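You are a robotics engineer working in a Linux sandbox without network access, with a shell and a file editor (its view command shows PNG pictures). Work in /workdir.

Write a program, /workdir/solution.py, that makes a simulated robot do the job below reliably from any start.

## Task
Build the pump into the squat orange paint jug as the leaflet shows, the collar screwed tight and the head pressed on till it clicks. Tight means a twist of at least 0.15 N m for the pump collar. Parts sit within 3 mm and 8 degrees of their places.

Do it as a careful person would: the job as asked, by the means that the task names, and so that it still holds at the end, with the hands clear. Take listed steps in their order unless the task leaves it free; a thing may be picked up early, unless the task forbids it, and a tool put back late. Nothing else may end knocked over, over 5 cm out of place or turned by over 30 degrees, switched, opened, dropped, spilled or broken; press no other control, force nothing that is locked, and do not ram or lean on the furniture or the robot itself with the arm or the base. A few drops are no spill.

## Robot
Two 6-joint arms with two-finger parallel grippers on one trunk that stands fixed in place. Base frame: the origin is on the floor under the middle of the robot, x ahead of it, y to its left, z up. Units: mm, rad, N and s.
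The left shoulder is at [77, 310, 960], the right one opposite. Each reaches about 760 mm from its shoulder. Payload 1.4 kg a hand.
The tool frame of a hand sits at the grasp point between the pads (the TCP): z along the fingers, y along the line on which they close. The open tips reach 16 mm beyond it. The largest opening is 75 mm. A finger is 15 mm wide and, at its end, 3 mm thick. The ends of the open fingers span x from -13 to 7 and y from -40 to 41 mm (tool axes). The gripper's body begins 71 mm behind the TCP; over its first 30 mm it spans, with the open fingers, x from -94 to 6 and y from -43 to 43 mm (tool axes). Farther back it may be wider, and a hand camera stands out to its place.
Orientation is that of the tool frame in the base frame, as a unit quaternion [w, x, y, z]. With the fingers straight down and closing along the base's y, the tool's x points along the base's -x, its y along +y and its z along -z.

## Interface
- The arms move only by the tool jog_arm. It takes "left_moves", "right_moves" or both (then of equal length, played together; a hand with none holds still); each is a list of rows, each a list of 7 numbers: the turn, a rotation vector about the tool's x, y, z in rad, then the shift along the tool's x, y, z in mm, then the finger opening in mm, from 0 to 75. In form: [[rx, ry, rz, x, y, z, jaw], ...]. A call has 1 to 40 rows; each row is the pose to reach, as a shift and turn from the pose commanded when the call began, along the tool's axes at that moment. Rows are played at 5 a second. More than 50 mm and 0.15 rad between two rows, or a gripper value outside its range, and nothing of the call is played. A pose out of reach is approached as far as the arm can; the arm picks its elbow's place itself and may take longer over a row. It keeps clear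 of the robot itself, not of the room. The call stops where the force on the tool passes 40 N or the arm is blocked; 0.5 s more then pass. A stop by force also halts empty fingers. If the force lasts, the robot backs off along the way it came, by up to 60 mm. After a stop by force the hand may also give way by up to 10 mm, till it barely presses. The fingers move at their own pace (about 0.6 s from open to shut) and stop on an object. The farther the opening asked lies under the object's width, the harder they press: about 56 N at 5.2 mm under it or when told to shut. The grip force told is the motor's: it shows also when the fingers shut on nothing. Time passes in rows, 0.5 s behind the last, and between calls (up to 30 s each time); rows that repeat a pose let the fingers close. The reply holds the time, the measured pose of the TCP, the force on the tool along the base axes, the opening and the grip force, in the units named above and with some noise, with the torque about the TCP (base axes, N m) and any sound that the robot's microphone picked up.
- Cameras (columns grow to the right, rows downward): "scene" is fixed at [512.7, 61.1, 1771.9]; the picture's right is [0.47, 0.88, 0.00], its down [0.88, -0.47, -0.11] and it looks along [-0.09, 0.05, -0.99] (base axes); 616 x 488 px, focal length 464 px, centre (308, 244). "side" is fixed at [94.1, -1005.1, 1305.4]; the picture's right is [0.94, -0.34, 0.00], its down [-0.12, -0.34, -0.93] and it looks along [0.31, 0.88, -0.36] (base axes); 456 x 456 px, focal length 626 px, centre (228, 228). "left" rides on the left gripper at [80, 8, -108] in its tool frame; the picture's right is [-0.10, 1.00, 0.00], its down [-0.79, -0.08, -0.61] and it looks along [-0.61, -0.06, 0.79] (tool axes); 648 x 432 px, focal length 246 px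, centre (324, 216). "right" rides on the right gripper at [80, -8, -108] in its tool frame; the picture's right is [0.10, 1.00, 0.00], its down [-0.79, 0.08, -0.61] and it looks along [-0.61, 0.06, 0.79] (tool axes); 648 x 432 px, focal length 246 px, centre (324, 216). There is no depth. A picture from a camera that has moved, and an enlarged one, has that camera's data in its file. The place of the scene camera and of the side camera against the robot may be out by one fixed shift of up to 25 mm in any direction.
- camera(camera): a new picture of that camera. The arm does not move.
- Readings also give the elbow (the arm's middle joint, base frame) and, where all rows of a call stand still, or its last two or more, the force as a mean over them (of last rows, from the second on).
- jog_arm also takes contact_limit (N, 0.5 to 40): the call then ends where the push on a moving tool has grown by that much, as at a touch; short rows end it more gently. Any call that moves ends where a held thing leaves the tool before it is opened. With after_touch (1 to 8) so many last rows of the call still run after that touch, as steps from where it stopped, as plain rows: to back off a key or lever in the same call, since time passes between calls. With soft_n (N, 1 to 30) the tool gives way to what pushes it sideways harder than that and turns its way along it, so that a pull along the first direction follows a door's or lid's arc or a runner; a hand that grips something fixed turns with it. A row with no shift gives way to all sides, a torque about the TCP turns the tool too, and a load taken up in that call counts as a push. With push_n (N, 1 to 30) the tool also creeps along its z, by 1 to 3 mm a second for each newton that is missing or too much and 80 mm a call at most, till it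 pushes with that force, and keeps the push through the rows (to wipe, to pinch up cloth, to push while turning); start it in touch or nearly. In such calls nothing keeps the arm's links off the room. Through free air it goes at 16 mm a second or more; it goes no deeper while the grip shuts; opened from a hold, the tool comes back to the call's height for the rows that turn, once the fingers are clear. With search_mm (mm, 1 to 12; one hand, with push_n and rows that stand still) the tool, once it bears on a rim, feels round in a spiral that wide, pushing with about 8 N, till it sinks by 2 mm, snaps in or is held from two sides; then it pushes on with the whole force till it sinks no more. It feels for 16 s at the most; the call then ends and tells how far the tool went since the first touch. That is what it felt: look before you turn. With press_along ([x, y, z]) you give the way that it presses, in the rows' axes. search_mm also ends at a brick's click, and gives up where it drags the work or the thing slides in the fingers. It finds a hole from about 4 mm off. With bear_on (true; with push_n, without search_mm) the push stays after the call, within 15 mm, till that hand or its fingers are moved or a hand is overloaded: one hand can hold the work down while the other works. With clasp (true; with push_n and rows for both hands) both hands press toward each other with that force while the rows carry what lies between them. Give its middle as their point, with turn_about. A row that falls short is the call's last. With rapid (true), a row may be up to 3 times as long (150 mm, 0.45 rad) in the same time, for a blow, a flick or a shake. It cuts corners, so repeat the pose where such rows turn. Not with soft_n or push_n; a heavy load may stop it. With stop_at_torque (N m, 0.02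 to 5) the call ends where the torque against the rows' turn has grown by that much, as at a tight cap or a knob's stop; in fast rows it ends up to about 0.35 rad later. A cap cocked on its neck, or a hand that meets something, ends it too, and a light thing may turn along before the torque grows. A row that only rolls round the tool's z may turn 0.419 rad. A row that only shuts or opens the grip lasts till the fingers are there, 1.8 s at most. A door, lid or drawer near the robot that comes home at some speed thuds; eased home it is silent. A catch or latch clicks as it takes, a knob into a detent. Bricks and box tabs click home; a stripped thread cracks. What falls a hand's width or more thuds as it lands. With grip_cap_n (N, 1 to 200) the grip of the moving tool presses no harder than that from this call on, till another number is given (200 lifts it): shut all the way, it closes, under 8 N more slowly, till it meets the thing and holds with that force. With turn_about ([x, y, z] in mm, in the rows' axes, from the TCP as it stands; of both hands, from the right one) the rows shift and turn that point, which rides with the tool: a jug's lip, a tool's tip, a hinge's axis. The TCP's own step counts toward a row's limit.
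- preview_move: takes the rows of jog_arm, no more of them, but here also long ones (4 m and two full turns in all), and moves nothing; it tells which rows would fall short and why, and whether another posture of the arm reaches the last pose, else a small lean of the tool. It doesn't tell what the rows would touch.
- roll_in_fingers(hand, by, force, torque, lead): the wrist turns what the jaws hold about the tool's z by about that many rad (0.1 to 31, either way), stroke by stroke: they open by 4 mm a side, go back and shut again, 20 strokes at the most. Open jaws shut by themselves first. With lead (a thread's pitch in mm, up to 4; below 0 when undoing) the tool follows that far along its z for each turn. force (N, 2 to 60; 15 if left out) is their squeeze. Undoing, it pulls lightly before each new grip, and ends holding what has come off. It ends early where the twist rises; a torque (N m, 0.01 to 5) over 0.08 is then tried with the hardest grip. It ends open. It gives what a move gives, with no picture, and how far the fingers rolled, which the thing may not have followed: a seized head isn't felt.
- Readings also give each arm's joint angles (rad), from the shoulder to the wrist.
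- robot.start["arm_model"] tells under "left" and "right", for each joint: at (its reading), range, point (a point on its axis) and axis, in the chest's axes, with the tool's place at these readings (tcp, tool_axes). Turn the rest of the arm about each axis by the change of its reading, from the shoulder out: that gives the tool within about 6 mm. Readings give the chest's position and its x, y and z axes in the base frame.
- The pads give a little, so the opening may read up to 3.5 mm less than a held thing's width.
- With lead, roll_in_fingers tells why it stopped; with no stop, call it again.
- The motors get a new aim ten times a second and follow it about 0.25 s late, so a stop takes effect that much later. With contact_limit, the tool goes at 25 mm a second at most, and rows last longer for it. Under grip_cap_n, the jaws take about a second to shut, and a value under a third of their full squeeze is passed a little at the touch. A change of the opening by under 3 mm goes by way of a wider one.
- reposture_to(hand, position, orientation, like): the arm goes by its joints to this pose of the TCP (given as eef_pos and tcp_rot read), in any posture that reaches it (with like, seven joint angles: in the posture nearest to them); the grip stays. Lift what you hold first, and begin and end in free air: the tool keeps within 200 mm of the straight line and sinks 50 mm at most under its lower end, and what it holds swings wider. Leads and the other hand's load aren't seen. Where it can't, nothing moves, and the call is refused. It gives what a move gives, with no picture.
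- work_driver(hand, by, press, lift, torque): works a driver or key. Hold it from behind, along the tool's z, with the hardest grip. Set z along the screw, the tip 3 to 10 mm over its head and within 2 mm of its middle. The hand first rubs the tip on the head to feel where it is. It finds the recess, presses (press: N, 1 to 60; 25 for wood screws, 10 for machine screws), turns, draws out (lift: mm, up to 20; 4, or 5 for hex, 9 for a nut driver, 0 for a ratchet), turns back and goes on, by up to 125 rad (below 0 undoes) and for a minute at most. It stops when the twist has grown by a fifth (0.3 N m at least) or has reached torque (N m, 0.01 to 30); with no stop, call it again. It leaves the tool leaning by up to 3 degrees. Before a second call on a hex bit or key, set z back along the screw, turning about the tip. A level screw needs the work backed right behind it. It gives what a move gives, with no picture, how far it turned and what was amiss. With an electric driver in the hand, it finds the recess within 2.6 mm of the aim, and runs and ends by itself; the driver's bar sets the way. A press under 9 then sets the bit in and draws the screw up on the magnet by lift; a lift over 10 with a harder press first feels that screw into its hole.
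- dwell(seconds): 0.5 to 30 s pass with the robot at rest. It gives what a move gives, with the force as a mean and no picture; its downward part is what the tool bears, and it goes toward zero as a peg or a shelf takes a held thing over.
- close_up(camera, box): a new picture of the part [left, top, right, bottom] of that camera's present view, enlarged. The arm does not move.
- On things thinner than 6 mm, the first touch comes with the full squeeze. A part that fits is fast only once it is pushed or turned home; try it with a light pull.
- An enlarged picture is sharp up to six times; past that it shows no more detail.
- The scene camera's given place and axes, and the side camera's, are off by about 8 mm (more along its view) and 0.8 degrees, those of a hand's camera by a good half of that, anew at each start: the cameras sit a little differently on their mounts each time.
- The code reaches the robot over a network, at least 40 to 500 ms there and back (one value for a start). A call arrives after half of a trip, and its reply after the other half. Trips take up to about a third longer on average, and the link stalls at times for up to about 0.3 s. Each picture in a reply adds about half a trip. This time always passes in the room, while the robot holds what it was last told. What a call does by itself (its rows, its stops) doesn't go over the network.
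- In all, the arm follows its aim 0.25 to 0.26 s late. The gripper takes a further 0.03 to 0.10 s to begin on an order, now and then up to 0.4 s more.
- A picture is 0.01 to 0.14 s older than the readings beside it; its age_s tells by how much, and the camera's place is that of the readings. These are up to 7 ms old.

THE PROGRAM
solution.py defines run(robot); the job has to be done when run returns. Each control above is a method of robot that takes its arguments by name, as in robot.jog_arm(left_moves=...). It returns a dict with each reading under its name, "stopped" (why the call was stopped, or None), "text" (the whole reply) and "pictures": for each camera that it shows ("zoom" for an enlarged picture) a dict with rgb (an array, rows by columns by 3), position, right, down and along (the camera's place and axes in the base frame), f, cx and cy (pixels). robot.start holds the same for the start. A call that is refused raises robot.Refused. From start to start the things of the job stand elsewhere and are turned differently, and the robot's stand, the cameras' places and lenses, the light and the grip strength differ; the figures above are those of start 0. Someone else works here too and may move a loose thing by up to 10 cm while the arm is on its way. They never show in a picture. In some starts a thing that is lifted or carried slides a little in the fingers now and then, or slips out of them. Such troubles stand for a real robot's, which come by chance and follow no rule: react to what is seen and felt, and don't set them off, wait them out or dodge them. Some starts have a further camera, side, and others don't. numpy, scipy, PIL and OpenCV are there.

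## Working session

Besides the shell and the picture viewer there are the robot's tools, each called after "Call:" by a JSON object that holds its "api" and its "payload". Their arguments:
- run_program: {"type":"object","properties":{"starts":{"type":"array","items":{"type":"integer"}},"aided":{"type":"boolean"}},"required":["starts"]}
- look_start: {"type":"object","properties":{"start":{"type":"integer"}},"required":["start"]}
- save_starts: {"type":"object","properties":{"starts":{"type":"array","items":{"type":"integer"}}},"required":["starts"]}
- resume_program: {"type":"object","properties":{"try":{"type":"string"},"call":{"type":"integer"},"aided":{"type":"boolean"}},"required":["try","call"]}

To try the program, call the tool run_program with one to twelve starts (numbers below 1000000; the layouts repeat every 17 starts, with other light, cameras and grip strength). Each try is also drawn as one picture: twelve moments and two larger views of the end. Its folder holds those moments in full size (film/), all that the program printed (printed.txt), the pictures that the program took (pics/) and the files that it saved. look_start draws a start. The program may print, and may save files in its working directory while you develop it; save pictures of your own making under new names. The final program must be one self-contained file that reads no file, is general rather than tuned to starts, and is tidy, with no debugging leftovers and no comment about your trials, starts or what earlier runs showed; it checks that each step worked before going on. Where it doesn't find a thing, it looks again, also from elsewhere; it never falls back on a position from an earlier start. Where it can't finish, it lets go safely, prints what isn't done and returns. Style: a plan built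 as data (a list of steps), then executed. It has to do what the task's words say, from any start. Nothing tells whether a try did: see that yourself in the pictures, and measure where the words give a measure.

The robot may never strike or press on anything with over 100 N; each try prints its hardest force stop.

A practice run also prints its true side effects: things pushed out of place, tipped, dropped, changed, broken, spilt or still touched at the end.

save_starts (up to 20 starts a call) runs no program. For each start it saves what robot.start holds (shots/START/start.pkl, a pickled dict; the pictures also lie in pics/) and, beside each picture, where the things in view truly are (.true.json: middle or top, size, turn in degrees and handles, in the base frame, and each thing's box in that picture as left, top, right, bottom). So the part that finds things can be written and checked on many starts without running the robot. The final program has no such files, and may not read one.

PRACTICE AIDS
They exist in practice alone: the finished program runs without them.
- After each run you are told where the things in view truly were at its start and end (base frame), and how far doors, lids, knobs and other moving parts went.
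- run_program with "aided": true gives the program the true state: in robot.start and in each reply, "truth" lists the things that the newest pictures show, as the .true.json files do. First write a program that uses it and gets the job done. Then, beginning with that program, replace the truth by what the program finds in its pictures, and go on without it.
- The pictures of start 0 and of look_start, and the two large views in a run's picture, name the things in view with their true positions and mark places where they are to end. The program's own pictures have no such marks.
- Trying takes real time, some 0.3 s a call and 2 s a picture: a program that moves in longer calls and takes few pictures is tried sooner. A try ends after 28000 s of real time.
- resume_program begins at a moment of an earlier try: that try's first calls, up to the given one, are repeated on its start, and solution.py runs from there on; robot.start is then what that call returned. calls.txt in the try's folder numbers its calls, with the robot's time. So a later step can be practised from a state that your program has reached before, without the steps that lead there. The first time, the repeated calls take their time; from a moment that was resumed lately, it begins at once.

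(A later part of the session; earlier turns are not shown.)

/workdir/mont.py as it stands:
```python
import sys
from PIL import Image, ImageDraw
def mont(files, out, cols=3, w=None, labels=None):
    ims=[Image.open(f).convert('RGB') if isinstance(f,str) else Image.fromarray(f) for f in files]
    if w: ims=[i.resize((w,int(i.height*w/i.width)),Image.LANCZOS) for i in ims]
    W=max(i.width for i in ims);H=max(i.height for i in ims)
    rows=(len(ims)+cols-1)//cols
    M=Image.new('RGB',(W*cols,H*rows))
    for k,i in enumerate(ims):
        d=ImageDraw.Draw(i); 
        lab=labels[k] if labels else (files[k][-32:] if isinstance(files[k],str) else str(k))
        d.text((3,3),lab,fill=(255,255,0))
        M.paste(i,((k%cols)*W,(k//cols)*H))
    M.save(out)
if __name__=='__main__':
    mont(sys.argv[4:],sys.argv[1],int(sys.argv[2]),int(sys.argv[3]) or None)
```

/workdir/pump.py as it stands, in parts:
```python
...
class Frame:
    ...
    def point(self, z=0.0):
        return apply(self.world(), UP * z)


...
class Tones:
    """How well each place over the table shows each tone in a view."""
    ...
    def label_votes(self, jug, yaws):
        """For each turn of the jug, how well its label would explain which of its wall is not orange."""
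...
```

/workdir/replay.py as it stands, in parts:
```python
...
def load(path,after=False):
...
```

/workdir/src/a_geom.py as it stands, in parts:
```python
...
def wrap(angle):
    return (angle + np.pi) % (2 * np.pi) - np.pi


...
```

Call:
{"api": "run_program", "payload": {"starts": [1,4,6,8,10,12], "aided": true}}

```text
start 1: the program ran to its end; ended at 924 s after 424 calls; force stops 0; side effects: none; picture: runs/030_start1/film.png
truly, at the start (base frame, mm): squat paint jug middle [604.0, -36.0, 807.0], turned -94.0 degrees; pump barrel middle [486.0, 133.0, 820.0], turned -99.0 degrees; valve ball middle [420.0, 68.0, 761.0], turned 171.0 degrees; pump spring middle [474.0, 59.0, 769.0], turned 171.0 degrees; pump piston middle [432.0, 142.0, 787.0], turned 171.0 degrees; dose ring middle [491.0, -247.0, 746.0], turned -158.0 degrees; pump collar middle [521.0, -177.0, 756.0], turned -89.0 degrees; pump head middle [612.0, -182.0, 776.0], turned 9.0 degrees
truly, at the end (base frame, mm): squat paint jug middle [604.0, -30.0, 807.0], turned -107.0 degrees; pump barrel middle [604.0, -30.0, 820.0], turned -120.0 degrees; pump spring middle [604.0, -30.0, 848.0], turned 146.0 degrees; pump piston middle [605.0, -30.0, 900.0], turned 97.0 degrees; dose ring middle [604.0, -30.0, 900.0], turned -140.0 degrees; pump collar middle [604.0, -30.0, 877.0], turned 86.0 degrees; pump head middle [579.0, -22.0, 936.0], turned -108.0 degrees; drying board middle [456.0, 103.0, 787.0], turned -99.0 degrees
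TROUBLE call 44 pic 27 Lost('lost sight of the barrel')
finished: calls 424 t 924.1 real 1716

start 4: the program ran to its end; ended at 968 s after 427 calls; force stops 0; side effects: none; picture: runs/030_start4/film.png
truly, at the start (base frame, mm): squat paint jug middle [595.0, -62.0, 807.0], turned -150.0 degrees; pump barrel middle [581.0, 141.0, 820.0], turned -127.0 degrees; valve ball middle [492.0, 114.0, 761.0], turned 143.0 degrees; pump spring middle [536.0, 81.0, 769.0], turned 143.0 degrees; pump piston middle [538.0, 174.0, 787.0], turned 143.0 degrees; dose ring middle [301.0, -88.0, 746.0], turned 142.0 degrees; pump collar middle [372.0, -30.0, 756.0], turned -159.0 degrees; pump head middle [405.0, -137.0, 776.0], turned -28.0 degrees; peg block middle [408.0, -131.0, 758.0], turned -118.0 degrees; drying board middle [540.0, 128.0, 787.0], turned -127.0 degrees
truly, at the end (base frame, mm): squat paint jug middle [592.0, -58.0, 807.0], turned -162.0 degrees; pump barrel middle [592.0, -58.0, 820.0], turned -155.0 degrees; valve ball middle [592.0, -58.0, 821.0], turned 90.0 degrees; pump spring middle [593.0, -58.0, 848.0], turned 114.0 degrees; pump piston middle [592.0, -58.0, 900.0], turned -7.0 degrees; dose ring middle [592.0, -58.0, 900.0], turned 70.0 degrees; pump collar middle [592.0, -58.0, 877.0], turned -23.0 degrees; pump head middle [584.0, -32.0, 936.0], turned -162.0 degrees; peg block middle [408.0, -131.0, 758.0], turned -118.0 degrees; drying board middle [538.0, 126.0, 787.0], turned -126.0 degrees
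TROUBLE call 132 pic 56 Trouble('the piston has caught on a rim')
TROUBLE call 301 pic 118 Trouble('the ring has caught on a rim')
TROUBLE call 324 pic 128 Trouble('the ring has caught on a rim')
finished: calls 427 t 968.4 real 1761

start 6: the program ran to its end; ended at 806 s after 367 calls; force stops 0; side effects: none; picture: runs/030_start6/film.png
truly, at the start (base frame, mm): squat paint jug middle [599.0, -41.0, 807.0], turned -85.0 degrees; pump barrel middle [482.0, 173.0, 820.0], turned -93.0 degrees; valve ball middle [423.0, 101.0, 761.0], turned 177.0 degrees; pump spring middle [478.0, 98.0, 769.0], turned 177.0 degrees; pump piston middle [427.0, 176.0, 787.0], turned 177.0 degrees; dose ring middle [394.0, -185.0, 746.0], turned -156.0 degrees; pump collar middle [465.0, -59.0, 756.0], turned -100.0 degrees; pump head middle [577.0, -189.0, 776.0], turned -2.0 degrees; drying board middle [455.0, 139.0, 787.0], turned -93.0 degrees
truly, at the end (base frame, mm): squat paint jug middle [599.0, -37.0, 807.0], turned -99.0 degrees; pump barrel middle [599.0, -38.0, 820.0], turned -130.0 degrees; valve ball middle [599.0, -38.0, 821.0], turned 103.0 degrees; pump spring middle [600.0, -37.0, 848.0], turned 129.0 degrees; pump piston middle [599.0, -38.0, 900.0], turned 41.0 degrees; dose ring middle [599.0, -38.0, 900.0], turned -107.0 degrees; pump collar middle [599.0, -37.0, 877.0], turned -35.0 degrees; pump head middle [573.0, -34.0, 936.0], turned -97.0 degrees; drying board middle [455.0, 140.0, 787.0], turned -93.0 degrees; peg block middle [577.0, -183.0, 758.0], turned -91.0 degrees
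finished: calls 367 t 805.6 real 1620

start 8: the program ran to its end; ended at 785 s after 360 calls; force stops 0; side effects: none; picture: runs/030_start8/film.png
truly, at the start (base frame, mm): squat paint jug middle [538.0, -79.0, 807.0], turned -73.0 degrees; pump barrel middle [578.0, 125.0, 820.0], turned -114.0 degrees; valve ball middle [497.0, 80.0, 761.0], turned 156.0 degrees; pump spring middle [547.0, 57.0, 769.0], turned 156.0 degrees; pump piston middle [528.0, 148.0, 787.0], turned 156.0 degrees; dose ring middle [389.0, -267.0, 746.0], turned 167.0 degrees; pump collar middle [405.0, -188.0, 756.0], turned -80.0 degrees; pump head middle [521.0, -277.0, 776.0], turned 6.0 degrees; drying board middle [541.0, 104.0, 787.0], turned -114.0 degrees; peg block middle [521.0, -270.0, 758.0], turned -84.0 degrees
truly, at the end (base frame, mm): squat paint jug middle [535.0, -76.0, 807.0], turned -84.0 degrees; pump barrel middle [535.0, -77.0, 820.0], turned -151.0 degrees; valve ball middle [535.0, -77.0, 821.0], turned 128.0 degrees; pump spring middle [536.0, -77.0, 848.0], turned 125.0 degrees; pump piston middle [535.0, -76.0, 900.0], turned 85.0 degrees; dose ring middle [535.0, -76.0, 900.0], turned 164.0 degrees; pump collar middle [535.0, -76.0, 877.0], turned 85.0 degrees; pump head middle [509.0, -80.0, 936.0], turned -82.0 degrees; peg block middle [520.0, -270.0, 758.0], turned -84.0 degrees; drying board middle [540.0, 104.0, 787.0], turned -114.0 degrees
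TROUBLE call 130 pic 64 Trouble('the piston has caught on a rim')
finished: calls 360 t 785.1 real 1580

start 10: the program ran to its end; ended at 870 s after 362 calls; force stops 0; side effects: none; picture: runs/030_start10/film.png
truly, at the start (base frame, mm): squat paint jug middle [530.0, -43.0, 807.0], turned -74.0 degrees; pump barrel middle [557.0, 209.0, 820.0], turned -86.0 degrees; valve ball middle [507.0, 131.0, 761.0], turned -176.0 degrees; pump spring middle [562.0, 135.0, 769.0], turned -176.0 degrees; pump piston middle [502.0, 205.0, 787.0], turned -176.0 degrees; dose ring middle [475.0, -275.0, 746.0], turned 158.0 degrees; pump collar middle [410.0, -108.0, 756.0], turned -101.0 degrees; pump head middle [555.0, -235.0, 776.0], turned -17.0 degrees; peg block middle [556.0, -229.0, 758.0], turned -107.0 degrees
truly, at the end (base frame, mm): squat paint jug middle [530.0, -42.0, 807.0], turned -79.0 degrees; pump barrel middle [530.0, -42.0, 820.0], turned -130.0 degrees; valve ball middle [530.0, -42.0, 821.0], turned 158.0 degrees; pump spring middle [530.0, -43.0, 848.0], turned 144.0 degrees; pump piston middle [530.0, -42.0, 900.0], turned 137.0 degrees; dose ring middle [530.0, -42.0, 900.0], turned -172.0 degrees; pump collar middle [530.0, -42.0, 877.0], turned 61.0 degrees; pump head middle [504.0, -48.0, 936.0], turned -77.0 degrees; peg block middle [557.0, -229.0, 758.0], turned -107.0 degrees; drying board middle [534.0, 173.0, 787.0], turned -86.0 degrees
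TROUBLE call 103 pic 50 Trouble('the spring has caught on a rim')
finished: calls 362 t 869.7 real 1644

start 12: the program ran to its end; ended at 704 s after 340 calls; force stops 0; side effects: none; picture: runs/030_start12/film.png
truly, at the start (base frame, mm): squat paint jug middle [567.0, -79.0, 807.0], turned -56.0 degrees; pump barrel middle [486.0, 187.0, 820.0], turned -85.0 degrees; valve ball middle [438.0, 107.0, 761.0], turned -175.0 degrees; pump spring middle [492.0, 112.0, 769.0], turned -175.0 degrees; pump piston middle [431.0, 182.0, 787.0], turned -175.0 degrees; dose ring middle [487.0, -311.0, 746.0], turned -147.0 degrees; pump collar middle [434.0, -174.0, 756.0], turned -127.0 degrees; pump head middle [573.0, -231.0, 776.0], turned 14.0 degrees; drying board middle [464.0, 150.0, 787.0], turned -85.0 degrees
truly, at the end (base frame, mm): squat paint jug middle [564.0, -80.0, 807.0], turned -62.0 degrees; pump barrel middle [564.0, -80.0, 820.0], turned -117.0 degrees; valve ball middle [564.0, -80.0, 821.0], turned -151.0 degrees; pump spring middle [565.0, -80.0, 848.0], turned 154.0 degrees; pump piston middle [564.0, -80.0, 900.0], turned 173.0 degrees; dose ring middle [564.0, -80.0, 900.0], turned -127.0 degrees; pump collar middle [564.0, -80.0, 877.0], turned 36.0 degrees; pump head middle [541.0, -94.0, 936.0], turned -59.0 degrees; drying board middle [464.0, 150.0, 787.0], turned -85.0 degrees; peg block middle [571.0, -225.0, 758.0], turned -75.0 degrees
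TROUBLE call 137 pic 68 Trouble('the piston has caught on a rim')
finished: calls 340 t 704.0 real 1421
```

```bash
cd /workdir; for r in runs/030*; do echo $r; grep "PULL\|TROUBLE\|TRUTH\|EVENT\|STROKE" $r/dev.log | grep -v "TRUTH moved \(barrel\|ball\|spring\|piston\|collar\|ring\|head\)" | cut -c1-130; done
```

```text
runs/030_start1
TROUBLE call 44 pic 27 Lost('lost sight of the barrel')
STROKE collar right lean 65 yaw 80 asked -115 gets -110
STROKE collar right lean 50 yaw 55 asked -57 gets -57
PULL Tz 0.07 slip -0.0
PULL Tz 0.06 slip 0.0
PULL Tz 0.25 slip 1.2
PULL Tz 0.28 slip 51.2
  #361 EVENT jog_arm ['heard: snap']
STROKE head right lean 60 yaw 59 asked -66 gets -66
STROKE head left lean 60 yaw -10 asked -44 gets -44
STROKE head left lean 60 yaw -53 asked 40 gets 40
runs/030_start10
TROUBLE call 103 pic 50 Trouble('the spring has caught on a rim')
STROKE collar right lean 45 yaw 85 asked -115 gets -115
STROKE collar left lean 45 yaw -5 asked -57 gets -57
PULL Tz 0.07 slip 0.0
PULL Tz 0.19 slip 0.1
PULL Tz 0.36 slip 5.4
  #337 EVENT jog_arm ['heard: snap']
STROKE head right lean 45 yaw 39 asked -18 gets -18
runs/030_start12
TROUBLE call 137 pic 68 Trouble('the piston has caught on a rim')
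STROKE collar right lean 50 yaw 80 asked -115 gets -115
STROKE collar right lean 45 yaw 55 asked -57 gets -57
PULL Tz 0.03 slip 0.0
PULL Tz 0.10 slip 0.0
PULL Tz 0.32 slip 6.3
  #332 EVENT jog_arm ['heard: snap']
runs/030_start4
TROUBLE call 132 pic 56 Trouble('the piston has caught on a rim')
STROKE collar right lean 65 yaw 80 asked -115 gets -115
STROKE collar right lean 45 yaw 55 asked -57 gets -57
PULL Tz 0.03 slip 0.0
PULL Tz -0.03 slip -0.0
PULL Tz 0.23 slip 2.2
PULL Tz 0.26 slip 9.3
TROUBLE call 301 pic 118 Trouble('the ring has caught on a rim')
TROUBLE call 324 pic 128 Trouble('the ring has caught on a rim')
  #381 EVENT jog_arm ['heard: snap']
STROKE head right lean 65 yaw 80 asked -121 gets -110
STROKE head left lean 55 yaw -26 asked -13 gets -13
runs/030_start6
STROKE collar right lean 65 yaw 74 asked -115 gets -90
STROKE collar right lean 50 yaw 55 asked -57 gets -57
PULL Tz 0.01 slip 0.0
PULL Tz 0.03 slip -0.0
PULL Tz 0.26 slip 1.6
PULL Tz 0.17 slip 9.8
  #339 EVENT jog_arm ['heard: snap']
STROKE head right lean 55 yaw 59 asked -69 gets -69
runs/030_start8
TROUBLE call 130 pic 64 Trouble('the piston has caught on a rim')
STROKE collar right lean 45 yaw 85 asked -115 gets -115
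STROKE collar right lean 45 yaw 55 asked -57 gets -57
PULL Tz -0.01 slip 0.1
PULL Tz 0.15 slip 0.0
PULL Tz 0.16 slip 1.1
PULL Tz 0.26 slip 9.6
  #337 EVENT jog_arm ['heard: snap']
STROKE head right lean 45 yaw 45 asked -34 gets -34
```

```bash
cd /workdir && grep -B22 -A3 "TROUBLE" runs/030_start1/dev.log | cut -c1-210; echo; grep -B10 -A1 "TROUBLE" runs/030_start4/dev.log | cut -c1-210
```

```text
p013 #24 left f245 0.6s dtool [ 1.5 -2.3 -0.1] held [ 0.9 -0.  -1.7 -0.2  0.7  0.4] barrel:207/0.97 leftF:64/0.98 leftF:62/0.99
p014 #25 right f674 0.4s dtool [-0.1  0.3  0.1] held [ 0.  0. -0.  0. -0. -0.] jug:234/0.97 barrel:212/0.99 board:57/1.00 rightF:135/0.95 rightF:159/0.98
  #26 drive l 5 asked [ -3.4  -4.3 -13.9] err [-0.   0.2  1.5] F [ 3.2 -2.1  0.7] w 25.7 q3 1.1
  #26 settle l True calls 1 from [ 2.6  1.8 14. ] left [0.1 0.4 1.5] tol 2.1 2.5
p015 #27 right f1473 0.7s dtool [0.  0.4 0.1] held [ 0.   0.   0.1  0.  -0.  -0. ] jug:502/0.98 barrel:125/0.99
p016 #28 left f742 0.5s dtool [-0.1 -0.1  0.2] held [ 0.  -0.   0.3  0.   0.1 -0. ] barrel:290/0.96
  #29 drive l 14 asked [ -0.3  -0.2 -63.4] err [-0.2 -0.9 -0.1] F [-0.6  0.4  2.1] w 25.4 q3 1.3
  #31 settle l True calls 3 from [ 0.2  0.3 63.4] left [-0.7 -0.  -0.7] tol 0.7 2.5
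p017 #32 right f1473 0.7s dtool [ 0.   0.4 -0.1] held [ 0.  -0.  -0.   0.   0.  -0.1] jug:418/0.98 barrel:207/0.97
p018 #33 left f833 0.8s dtool [-0.7 -0.5  0.5] held [ 0.4  0.1 -0.1  0.  -0.5  0. ] jug:436/0.96 barrel:245/0.93
  #35 settle l True calls 2 from [-2.1 -2.1 -0.4] left [-0.3 -0.1 -0.1] tol 0.7 2.5
p019 #36 right f1473 0.8s dtool [ 0.   0.2 -0.1] held [ 0.2 -0.  -0.   0.   0.1 -0. ] jug:421/0.99 barrel:212/0.98
p020 #37 left f835 0.7s dtool [-0.2 -0.2  0. ] held [-0.2 -0.  -0.  -0.  -0.1  0. ] jug:440/0.96 barrel:253/0.93
  #38 settle l True calls 1 from [-1.6 -1.9 -0.3] left [-0.3  0.2 -0.5] tol 0.7 2.5
p021 #39 right f1473 0.7s dtool [0.1 0.2 0. ] held [-0.  -0.  -0.1 -0.  -0.   0. ] jug:426/0.98 barrel:215/0.97
p022 #40 left f835 0.7s dtool [-0.1 -0.2  0.2] held [ 0.  -0.   0.  -0.  -0.1 -0. ] jug:448/0.96 barrel:254/0.94
  #41 bear l 7 push 0 asked [  0.    0.4 -18. ] err [ 0.7  0.  -0.4] F [-0.9 -0.9  1.4] T10 [0.2 0.1 0.2] w 25.4
p023 #42 right f1309 0.8s dtool [-0.1 -0.1  0. ] held [-1.3  0.  -0.7  0.1  0.1 -0.2] barrel:371/0.98 leftF:38/0.89 leftF:155/0.90 rightF:116/0.90
  #43 bear l 12 push 0 asked [ -0.8  -0.4 -43.2] err [ 9.9 -7.5 38. ] F [-1.8  0.9  4.8] T10 [ 0.1  1.5 -0.4] w 25.4
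p024 #44 right f1294 0.8s dtool [-0.2  0.2  0.1] held [-0.5 -0.   0.2 -0.3 -3.5  0.6] jug:107/0.39 barrel:373/0.42 leftF:37/0.84 leftF:154/0.88 rightF:156/0.95
p025 #44 right f1294 0.6s dtool [-0.1  0.1  0.2] held [ 6.6  0.6  1.2 -0.2 18.8  0.6] jug:24/1.00 barrel:371/0.57 leftF:39/0.84 leftF:156/0.87 rightF:156/0.95
p026 #44 right f1294 0.6s dtool [-0.1  0.1  0.2] held [ 7.4  1.2  3.1  1.1 21.4 -0.9] jug:22/1.00 barrel:380/0.43 leftF:39/0.83 leftF:157/0.88 rightF:156/0.95
TROUBLE call 44 pic 27 Lost('lost sight of the barrel')
  #45 bear l 20 push 0 asked [  0.   0. 100.] err [ 1.4  0.6 -4. ] F [ 0.4 -0.2 -2.8] T10 [ 0.  -0.5 -0.1] w 25.4
  #46 jaws r 89.2 -> 75.2 F [-2.5 -0.1 -0.6] grip 0.0
  #47 drive r 23 asked [-266.1 -267.7   44.8] err [ 0.3 -1.2  0.1] F [1.1 0.1 0.7] w 75.2 q3 2.1

  #122 drive r 3 asked [-4.3  2.3  0.6] err [-0.4 -0.7  1.2] F [3.7 0.5 0.8] w 74.9 q3 1.5
p050 #123 right f245 0.7s dtool [ 0.1 -1.2  0. ] held [ 0.7  0.  -0.8  0.  -1.7 -0.1] jug:86/0.98 barrel:70/0.96 piston:43/1.00 collar:98/0.97 head:80/0.96 board:156/0.98 block:30/0.98 leftF:13/1.00 leftF:17/1.
p051 #124 left f245 0.6s dtool [-2.  -2.9  0.9] held [-0.  -0.   0.5  0.2  0.3 -0.2] barrel:141/0.95 piston:93/0.99 leftF:62/0.98 leftF:61/0.99
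p052 #125 right f1233 0.7s dtool [0.1 0.2 0.5] held [-0.1 -0.   0.2 -0.   0.1  0. ] barrel:213/0.97 piston:219/0.96 board:49/0.94 leftF:20/0.99 leftF:32/1.00 rightF:106/0.87
  #126 drive l 6 asked [  0.1  -2.2 -18.9] err [-0.3  1.3  2.2] F [0.  0.5 1.2] w 11.1 q3 1.2
  #128 settle l True calls 3 from [ 1.   1.1 19.1] left [ 0.3  0.6 -0.3] tol 0.8 2.5
p053 #129 right f1473 0.6s dtool [ 0.7  0.1 -0.7] held [-0.  -0.   0.  -0.  -0.1  0. ] jug:152/0.96 barrel:364/0.98 piston:208/0.96 board:33/0.98 rightF:66/0.92
p054 #130 left f914 0.7s dtool [-0.  -1.4  0.2] held [ 0.2  0.1 -0.6 -0.   0.  -0.1] jug:89/0.93 barrel:445/0.95 piston:222/0.97
  #131 bear l 7 push 0 asked [  0.8   1.3 -18. ] err [ 2.9 -2.1 11.5] F [ 0.2 -0.8  3.7] T10 [ 0.9  1.1 -0.1] w 11.1
p055 #132 right f1473 0.7s dtool [ 0.   0.  -0.1] held [-0.3 -0.  -0.1 -0.   1.8  0. ] piston:163/0.96 leftF:98/1.00 rightF:83/0.85
TROUBLE call 132 pic 56 Trouble('the piston has caught on a rim')
  #133 bear l 6 push 0 asked [ 0.  0. 20.] err [-0.1 -0.8 -3.3] F [-2.   1.8 -1.7] T10 [-0.3 -0.7 -0.2] w 11.1
--
  #291 drive r 5 asked [  0.2  -0.7 -13.4] err [ 0.7 -0.2 -0.4] F [4.  1.8 0.3] w 22.2 q3 1.4
  #292 settle r True calls 2 from [-2.5  0.2 12.4] left [ 0.5 -0.  -0.9] tol 0.7 2.5
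p113 #293 left f1473 0.7s dtool [ 0.2 -0.4 -0.1] held [-0.1  0.  -0.4  0.2 -4.6 -0.2] piston:129/1.00 collar:94/0.92 ring:89/0.93 leftF:83/0.87 rightF:96/1.01
p114 #294 right f982 0.7s dtool [ 2.3 -1.5 -1.3] held [ 0.2  0.  -1.   0.1 -1.7 -0.1] piston:155/0.99 ring:258/0.94 rightF:95/0.89 rightF:105/0.91
  #295 drive r 4 asked [0.  2.2 0.8] err [-0.4 -1.5 -0.3] F [-3.6 -2.4 -0.9] w 22.2 q3 1.2
  #297 settle r True calls 3 from [ 1.8 -1.6  0.1] left [ 0.5  0.5 -1.6] tol 0.7 2.5
p115 #298 left f1473 0.5s dtool [-0.1 -0.4 -0. ] held [-0.1  0.  -0.2  0.  -0.1 -0. ] piston:113/0.99 collar:86/0.94 ring:72/0.99 leftF:83/0.88 rightF:97/1.00
p116 #299 right f964 0.7s dtool [ 0.4 -0.6 -0.1] held [ 0.1 -0.   0.1  0.  -0.2  0. ] piston:132/0.97 ring:254/0.95 rightF:104/0.91 rightF:116/0.90
  #300 bear r 7 push 0 asked [ -0.7  -0.7 -18. ] err [ 5.9  2.3 14.6] F [3.3 1.4 2.7] T10 [-0.5  0.2 -0.1] w 22.2
p117 #301 left f1473 0.6s dtool [-0.2 -0.4  0.1] held [-0.   0.  -0.9 -0.1 -0.   0.1] piston:98/0.93 collar:122/0.78 ring:68/0.99 leftF:107/0.89 rightF:97/0.97
TROUBLE call 301 pic 118 Trouble('the ring has caught on a rim')
  #302 bear r 6 push 0 asked [ 0.  0. 20.] err [0.8 0.2 0.5] F [-2.8 -1.6 -1.9] T10 [-0.5 -0.1  0.3] w 22.2
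--
p121 #312 left f1473 0.6s dtool [-0.  -0.3 -0.2] held [ 0.1  0.   0.3  0.1 -0.7 -0.1] piston:122/0.99 collar:106/0.95 ring:88/0.90 leftF:60/0.96 rightF:98/0.99
p122 #313 right f976 0.7s dtool [ 1.3 -0.7 -1. ] held [ 0.1 -0.1 -0.9  0.2 -1.  -0.2] piston:139/0.98 ring:256/0.93 rightF:102/0.91 rightF:113/0.90
  #317 settle r True calls 4 from [ 1.1 -0.9 -0.9] left [0.  0.7 0.6] tol 0.7 2.5
p123 #318 left f1473 0.8s dtool [ 0.2 -0.4 -0. ] held [-0.1  0.  -0.   0.   0.3 -0. ] piston:126/1.00 collar:92/0.96 ring:76/0.98 leftF:60/0.95 rightF:96/1.00
p124 #319 right f976 0.7s dtool [0.  0.1 0.2] held [ 0.1 -0.  -0.1  0.  -0.5 -0. ] piston:151/0.98 ring:257/0.96 rightF:100/0.92 rightF:111/0.91
  #320 settle r True calls 1 from [-0.2  1.   0.5] left [0.1 0.5 0.9] tol 0.7 2.5
p125 #321 left f1473 0.6s dtool [-0.  -0.  -0.2] held [-0.1  0.   0.   0.   0.1 -0. ] piston:131/1.00 collar:90/0.95 ring:73/0.98 leftF:60/0.95 rightF:95/1.00
p126 #322 right f973 0.7s dtool [ 0.2 -0.2 -0.1] held [ 0.1 -0.  -0.1 -0.  -0.2  0. ] piston:151/0.98 ring:257/0.94 rightF:99/0.91 rightF:110/0.92
  #323 bear r 7 push 0 asked [  0.1  -0.3 -17.9] err [ 5.1  2.9 11.8] F [-0.1 -0.3  2.4] T10 [-0.7  0.5  0. ] w 22.2
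p127 #324 left f1473 0.7s dtool [-0.3 -0.8  0.1] held [-0.  -0.  -0.9 -0.1 -0.   0.1] piston:99/0.77 collar:137/0.72 ring:69/0.99 leftF:94/0.86 rightF:97/0.98
TROUBLE call 324 pic 128 Trouble('the ring has caught on a rim')
  #325 bear r 6 push 0 asked [ 0.  0. 20.] err [-0.5  0.2  1.4] F [-0.7 -1.1 -1.8] T10 [-0.1 -0.4  0.2] w 22.2
```

```bash
cd /workdir && grep -n "LABEL" -B1 runs/030_start1/dev.log | grep -v "^--" | cut -c1-170; python3 mont.py v/a.png 3 500 runs/030_start1/p02[1-4].jpg runs/030_start4/p05[345].jpg runs/030_start4/p11[57].jpg
```

```text
295-p109 #265 left f1473 0.8s dtool [-0.1 -1.4 -0.2] jug:142/0.95 piston:13/0.98 collar:129/0.98 head:130/0.97 board:208/0.91 block:142/0.88 leftF:172/0.88
296:LABEL -97.1 sd 0.31 -97.0
308-p113 #283 left f1473 0.6s dtool [ 0.2 -0.2 -0.1] jug:142/0.95 collar:100/0.98 head:131/0.97 board:247/0.92 block:143/0.89 leftF:160/0.90
309:LABEL -97.1 sd 0.30 -97.0
312-p114 #285 left f1473 0.6s dtool [-0.   0.  -0.1] jug:142/0.95 collar:87/0.97 head:131/0.97 board:247/0.92 block:143/0.90 leftF:160/0.90
313:LABEL -97.1 sd 0.29 -97.0
316-p115 #287 left f1473 0.8s dtool [-0.  -0.  -0.1] jug:143/0.94 collar:81/0.98 head:130/0.97 board:247/0.93 block:144/0.89 leftF:160/0.90
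317:LABEL -98.3 sd 0.30 -98.0
320-p116 #289 left f1473 0.9s dtool [-0.  -0.   0.1] jug:145/0.95 collar:62/0.90 head:130/0.97 board:247/0.93 block:147/0.88 leftF:160/0.92
321:LABEL -149.5 sd 0.38 -107.0
365-p131 #324 left f914 0.7s dtool [ 0.  -0.3 -0. ] jug:161/0.96 collar:161/0.99 head:182/0.96 block:142/0.93
366:LABEL -107.3 sd 0.35 -107.0
407-p147 #366 left f833 0.6s dtool [-0.3  0.6 -0. ] jug:134/1.00 collar:215/0.97 block:128/0.90
408:LABEL -107.1 sd 0.34 -107.0
427-p153 #382 left f1473 0.6s dtool [ 2.6  2.2 -3.2] jug:156/0.94 collar:95/0.98 board:259/0.93 block:161/0.89 leftF:156/0.92
428:LABEL -148.4 sd 0.40 -107.0
448-p160 #402 right f1473 0.7s dtool [-5.2 -0.5  5.1] jug:196/0.93 collar:65/0.93 board:46/0.95 block:80/0.97 rightF:171/0.89
449:LABEL -106.8 sd 0.28 -107.0
468-p167 #421 right f1473 0.5s dtool [-0.4 -0.1  2.2] jug:195/0.94 collar:65/0.97 board:46/0.96 block:80/0.97 rightF:171/0.90
469:LABEL -106.8 sd 0.29 -107.0
```

View /workdir/v/a.png

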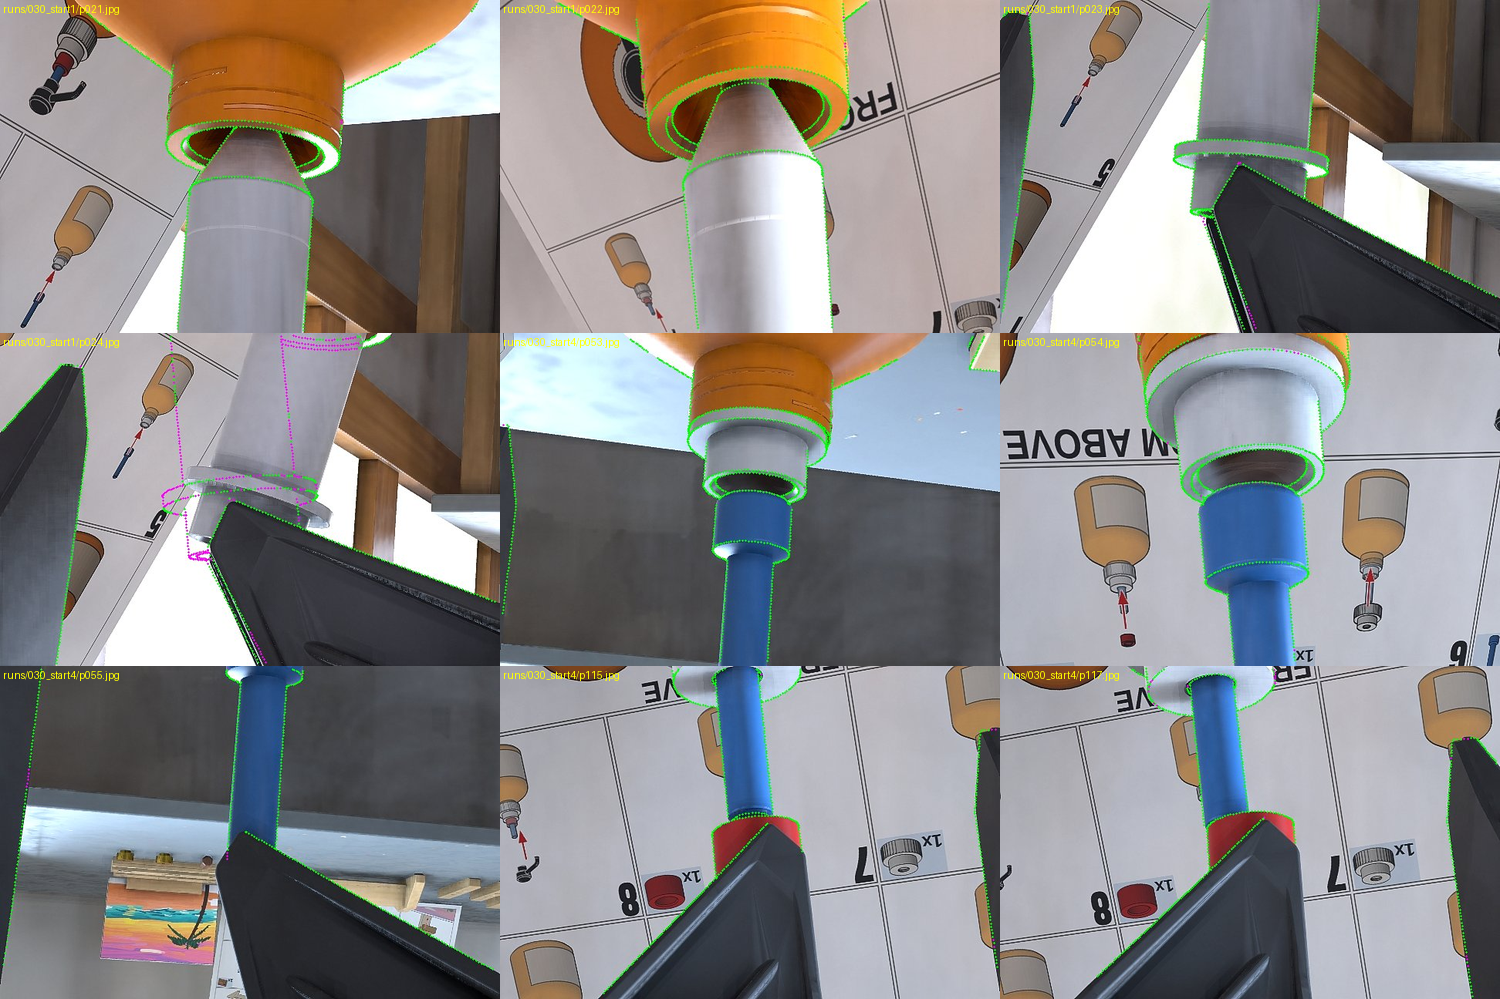

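```bash
cd /workdir && cat > t15.py <<'E'
from replay import *
ims=[]
for p in('runs/030_start1/p115.pkl','runs/030_start1/p116.pkl','runs/030_start1/p153.pkl'):
    J,v,d=load(p,True); yaws=np.radians(np.arange(0,360,2)); t=Tones(v,J.table.point()[2])
    votes=t.label_votes(J.jug,yaws); print(p,np.degrees(wrap(yaws[votes.argmax()])),votes.max(),[ (a,round(float(votes[(a%360)//2]),1)) for a in range(-170,-80,10)])
    ims+= [v.rgb.astype(np.uint8),(np.dstack([t.map('orange'),t.map('white'),t.map('table')])*255).astype(np.uint8)]
mont(ims,'v/a.png',2,500)
E
python3 t15.py
```

```text
runs/030_start1/p115.pkl -99.99999999999999 51.91494810046336 [(-170, 40.6), (-160, 43.4), (-150, 46.4), (-140, 49.1), (-130, 50.5), (-120, 49.8), (-110, 50.2), (-100, 51.9), (-90, 46.4)]
runs/030_start1/p116.pkl -127.99999999999997 57.321345418289 [(-170, 45.6), (-160, 48.8), (-150, 52.2), (-140, 55.0), (-130, 57.2), (-120, 56.7), (-110, 57.1), (-100, 54.4), (-90, 48.2)]
runs/030_start1/p153.pkl -123.99999999999997 54.82415953447952 [(-170, 41.7), (-160, 44.6), (-150, 48.4), (-140, 51.3), (-130, 54.3), (-120, 54.5), (-110, 54.5), (-100, 51.5), (-90, 45.4)]
```

View /workdir/v/a.png

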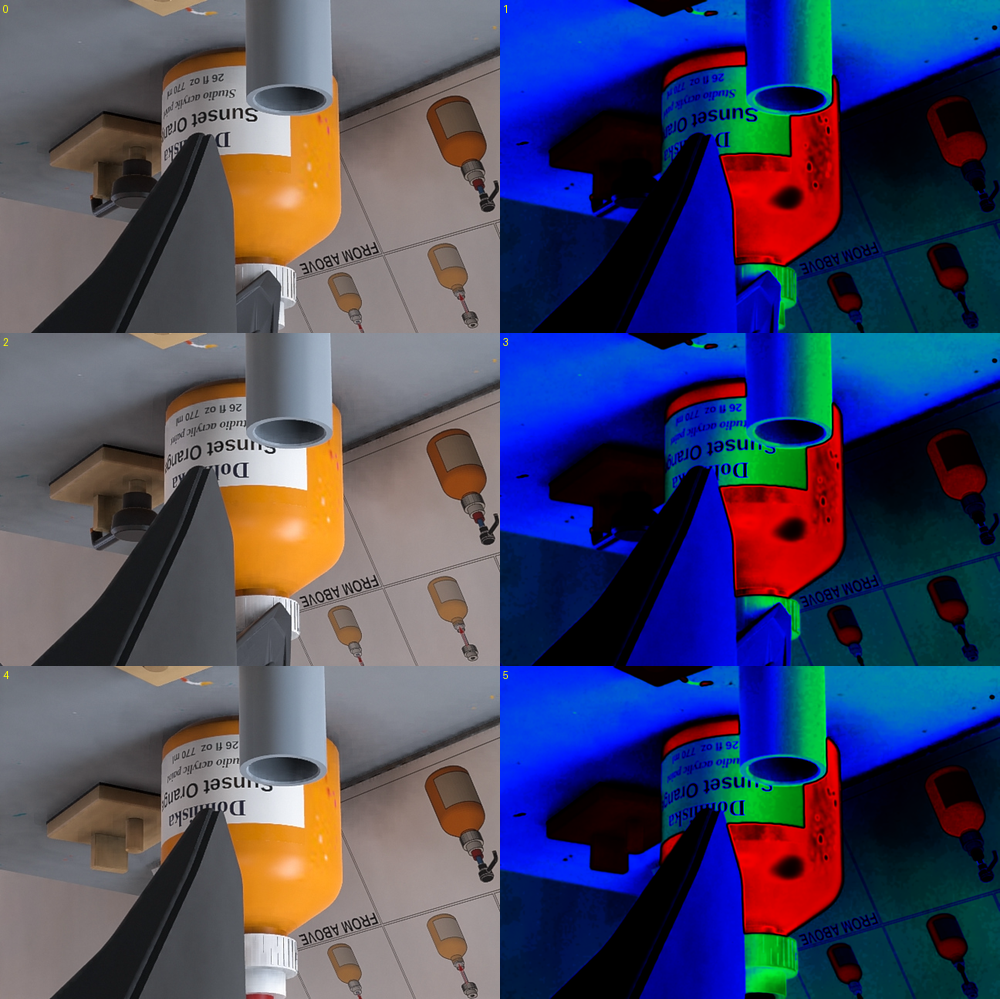

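```bash
cd /workdir && for r in runs/030*; do echo $r; grep "=====\|TRUTH" $r/dev.log | cut -c1-110 | awk '/=====/{s=$2} /TRUTH/{print s, $0}' | grep -v "^1 .*barrel\|^2 .*ball\|^3 .*spring\|^4 .*piston" | cut -c1-100 | head -12; grep -o "^p[0-9]* .*held \[[^]]*\]" $r/dev.log | sed 's/dtool.*held//' | python3 -c "
import sys,re
for l in sys.stdin:
    v=[float(x) for x in re.findall(r'-?\d+\.\d*',l.split('[')[1])]
    if max(map(abs,v[:3]))>2.5 or max(map(abs,v[3:]))>3: print('   ',l.strip())"; done
```

```text
runs/030_start1
10   TRUTH moved head [587. -51. 936.] -> [577. -23. 935.] tilt 4
10   TRUTH moved head [577. -23. 935.] -> [590.  -8. 936.] tilt 2
10   TRUTH moved head [590.  -8. 936.] -> [579. -22. 936.] tilt 2
    p024 #44 right f1294 0.8s  [-0.5 -0.   0.2 -0.3 -3.5  0.6]
    p025 #44 right f1294 0.6s  [ 6.6  0.6  1.2 -0.2 18.8  0.6]
    p026 #44 right f1294 0.6s  [ 7.4  1.2  3.1  1.1 21.4 -0.9]
    p027 #50 right f245 0.6s  [ 2.1  0.1 -4.3 -1.4  6.6  3.1]
    p028 #51 left f245 0.4s  [ 1.6  0.1 -1.2  1.3  0.5 -3.7]
    p030 #54 right f1473 0.5s  [ 0.3 -0.   1.8  0.   6.9 -0.1]
    p031 #54 right f1473 0.4s  [ 0.4 -0.1  9.   0.6  9.2 -2.7]
    p032 #55 left f589 0.5s  [-2.2 -0.1 -2.7 -0.6  0.   2.9]
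runs/030_start10
    p041 #88 left f774 0.5s  [-3.1 -0.2  3.   0.3  0.2 -0.3]
    p042 #92 right f245 0.6s  [-0.1  0.   0.7 -0.   4.5 -0. ]
    p043 #93 left f245 0.6s  [ 0.3  0.2 -2.9 -1.   1.4  0.7]
    p045 #96 right f1473 0.6s  [-0.7  0.  -0.1  0.  -4.3  0. ]
    p049 #103 right f1473 0.7s  [ 1.2 -0.   0.4 -0.   6.7  0. ]
    p050 #108 right f245 0.7s  [-3.1 -0.  -1.2  0.  -3.  -0.1]
    p051 #109 left f245 0.7s  [ 1.9  0.   3.2  0.3  1.9 -0.4]
    p058 #123 right f1473 0.7s  [-0.4  0.   0.7  0.  -3.3  0. ]
runs/030_start12
runs/030_start4
10   TRUTH moved head [575. -79. 936.] -> [579. -35. 936.] tilt 1
    p038 #95 right f245 0.7s  [-5.6  0.  -2.3 -0.  -2.8  0. ]
    p039 #96 left f245 0.6s  [-0.1  0.3 -3.7  0.1  1.8 -0.4]
    p043 #103 right f1473 0.8s  [ 1.2  0.  -1.   0.  -3.6 -0. ]
    p111 #289 right f245 0.6s  [ 0.5  0.1  2.4 -0.1  8.3  0.1]
    p113 #293 left f1473 0.7s  [-0.1  0.  -0.4  0.2 -4.6 -0.2]
runs/030_start6
10   TRUTH moved head [586. -61. 936.] -> [573. -34. 936.] tilt 2
runs/030_start8
10   TRUTH moved head [515. -94. 936.] -> [509. -80. 936.] tilt 2
    p043 #88 left f245 0.5s  [-0.5 -0.1 -0.1 -0.1  3.3  0.1]
    p117 #279 right f245 0.7s  [ 0.5 -0.1 -0.1  0.  -4.4  0. ]
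```

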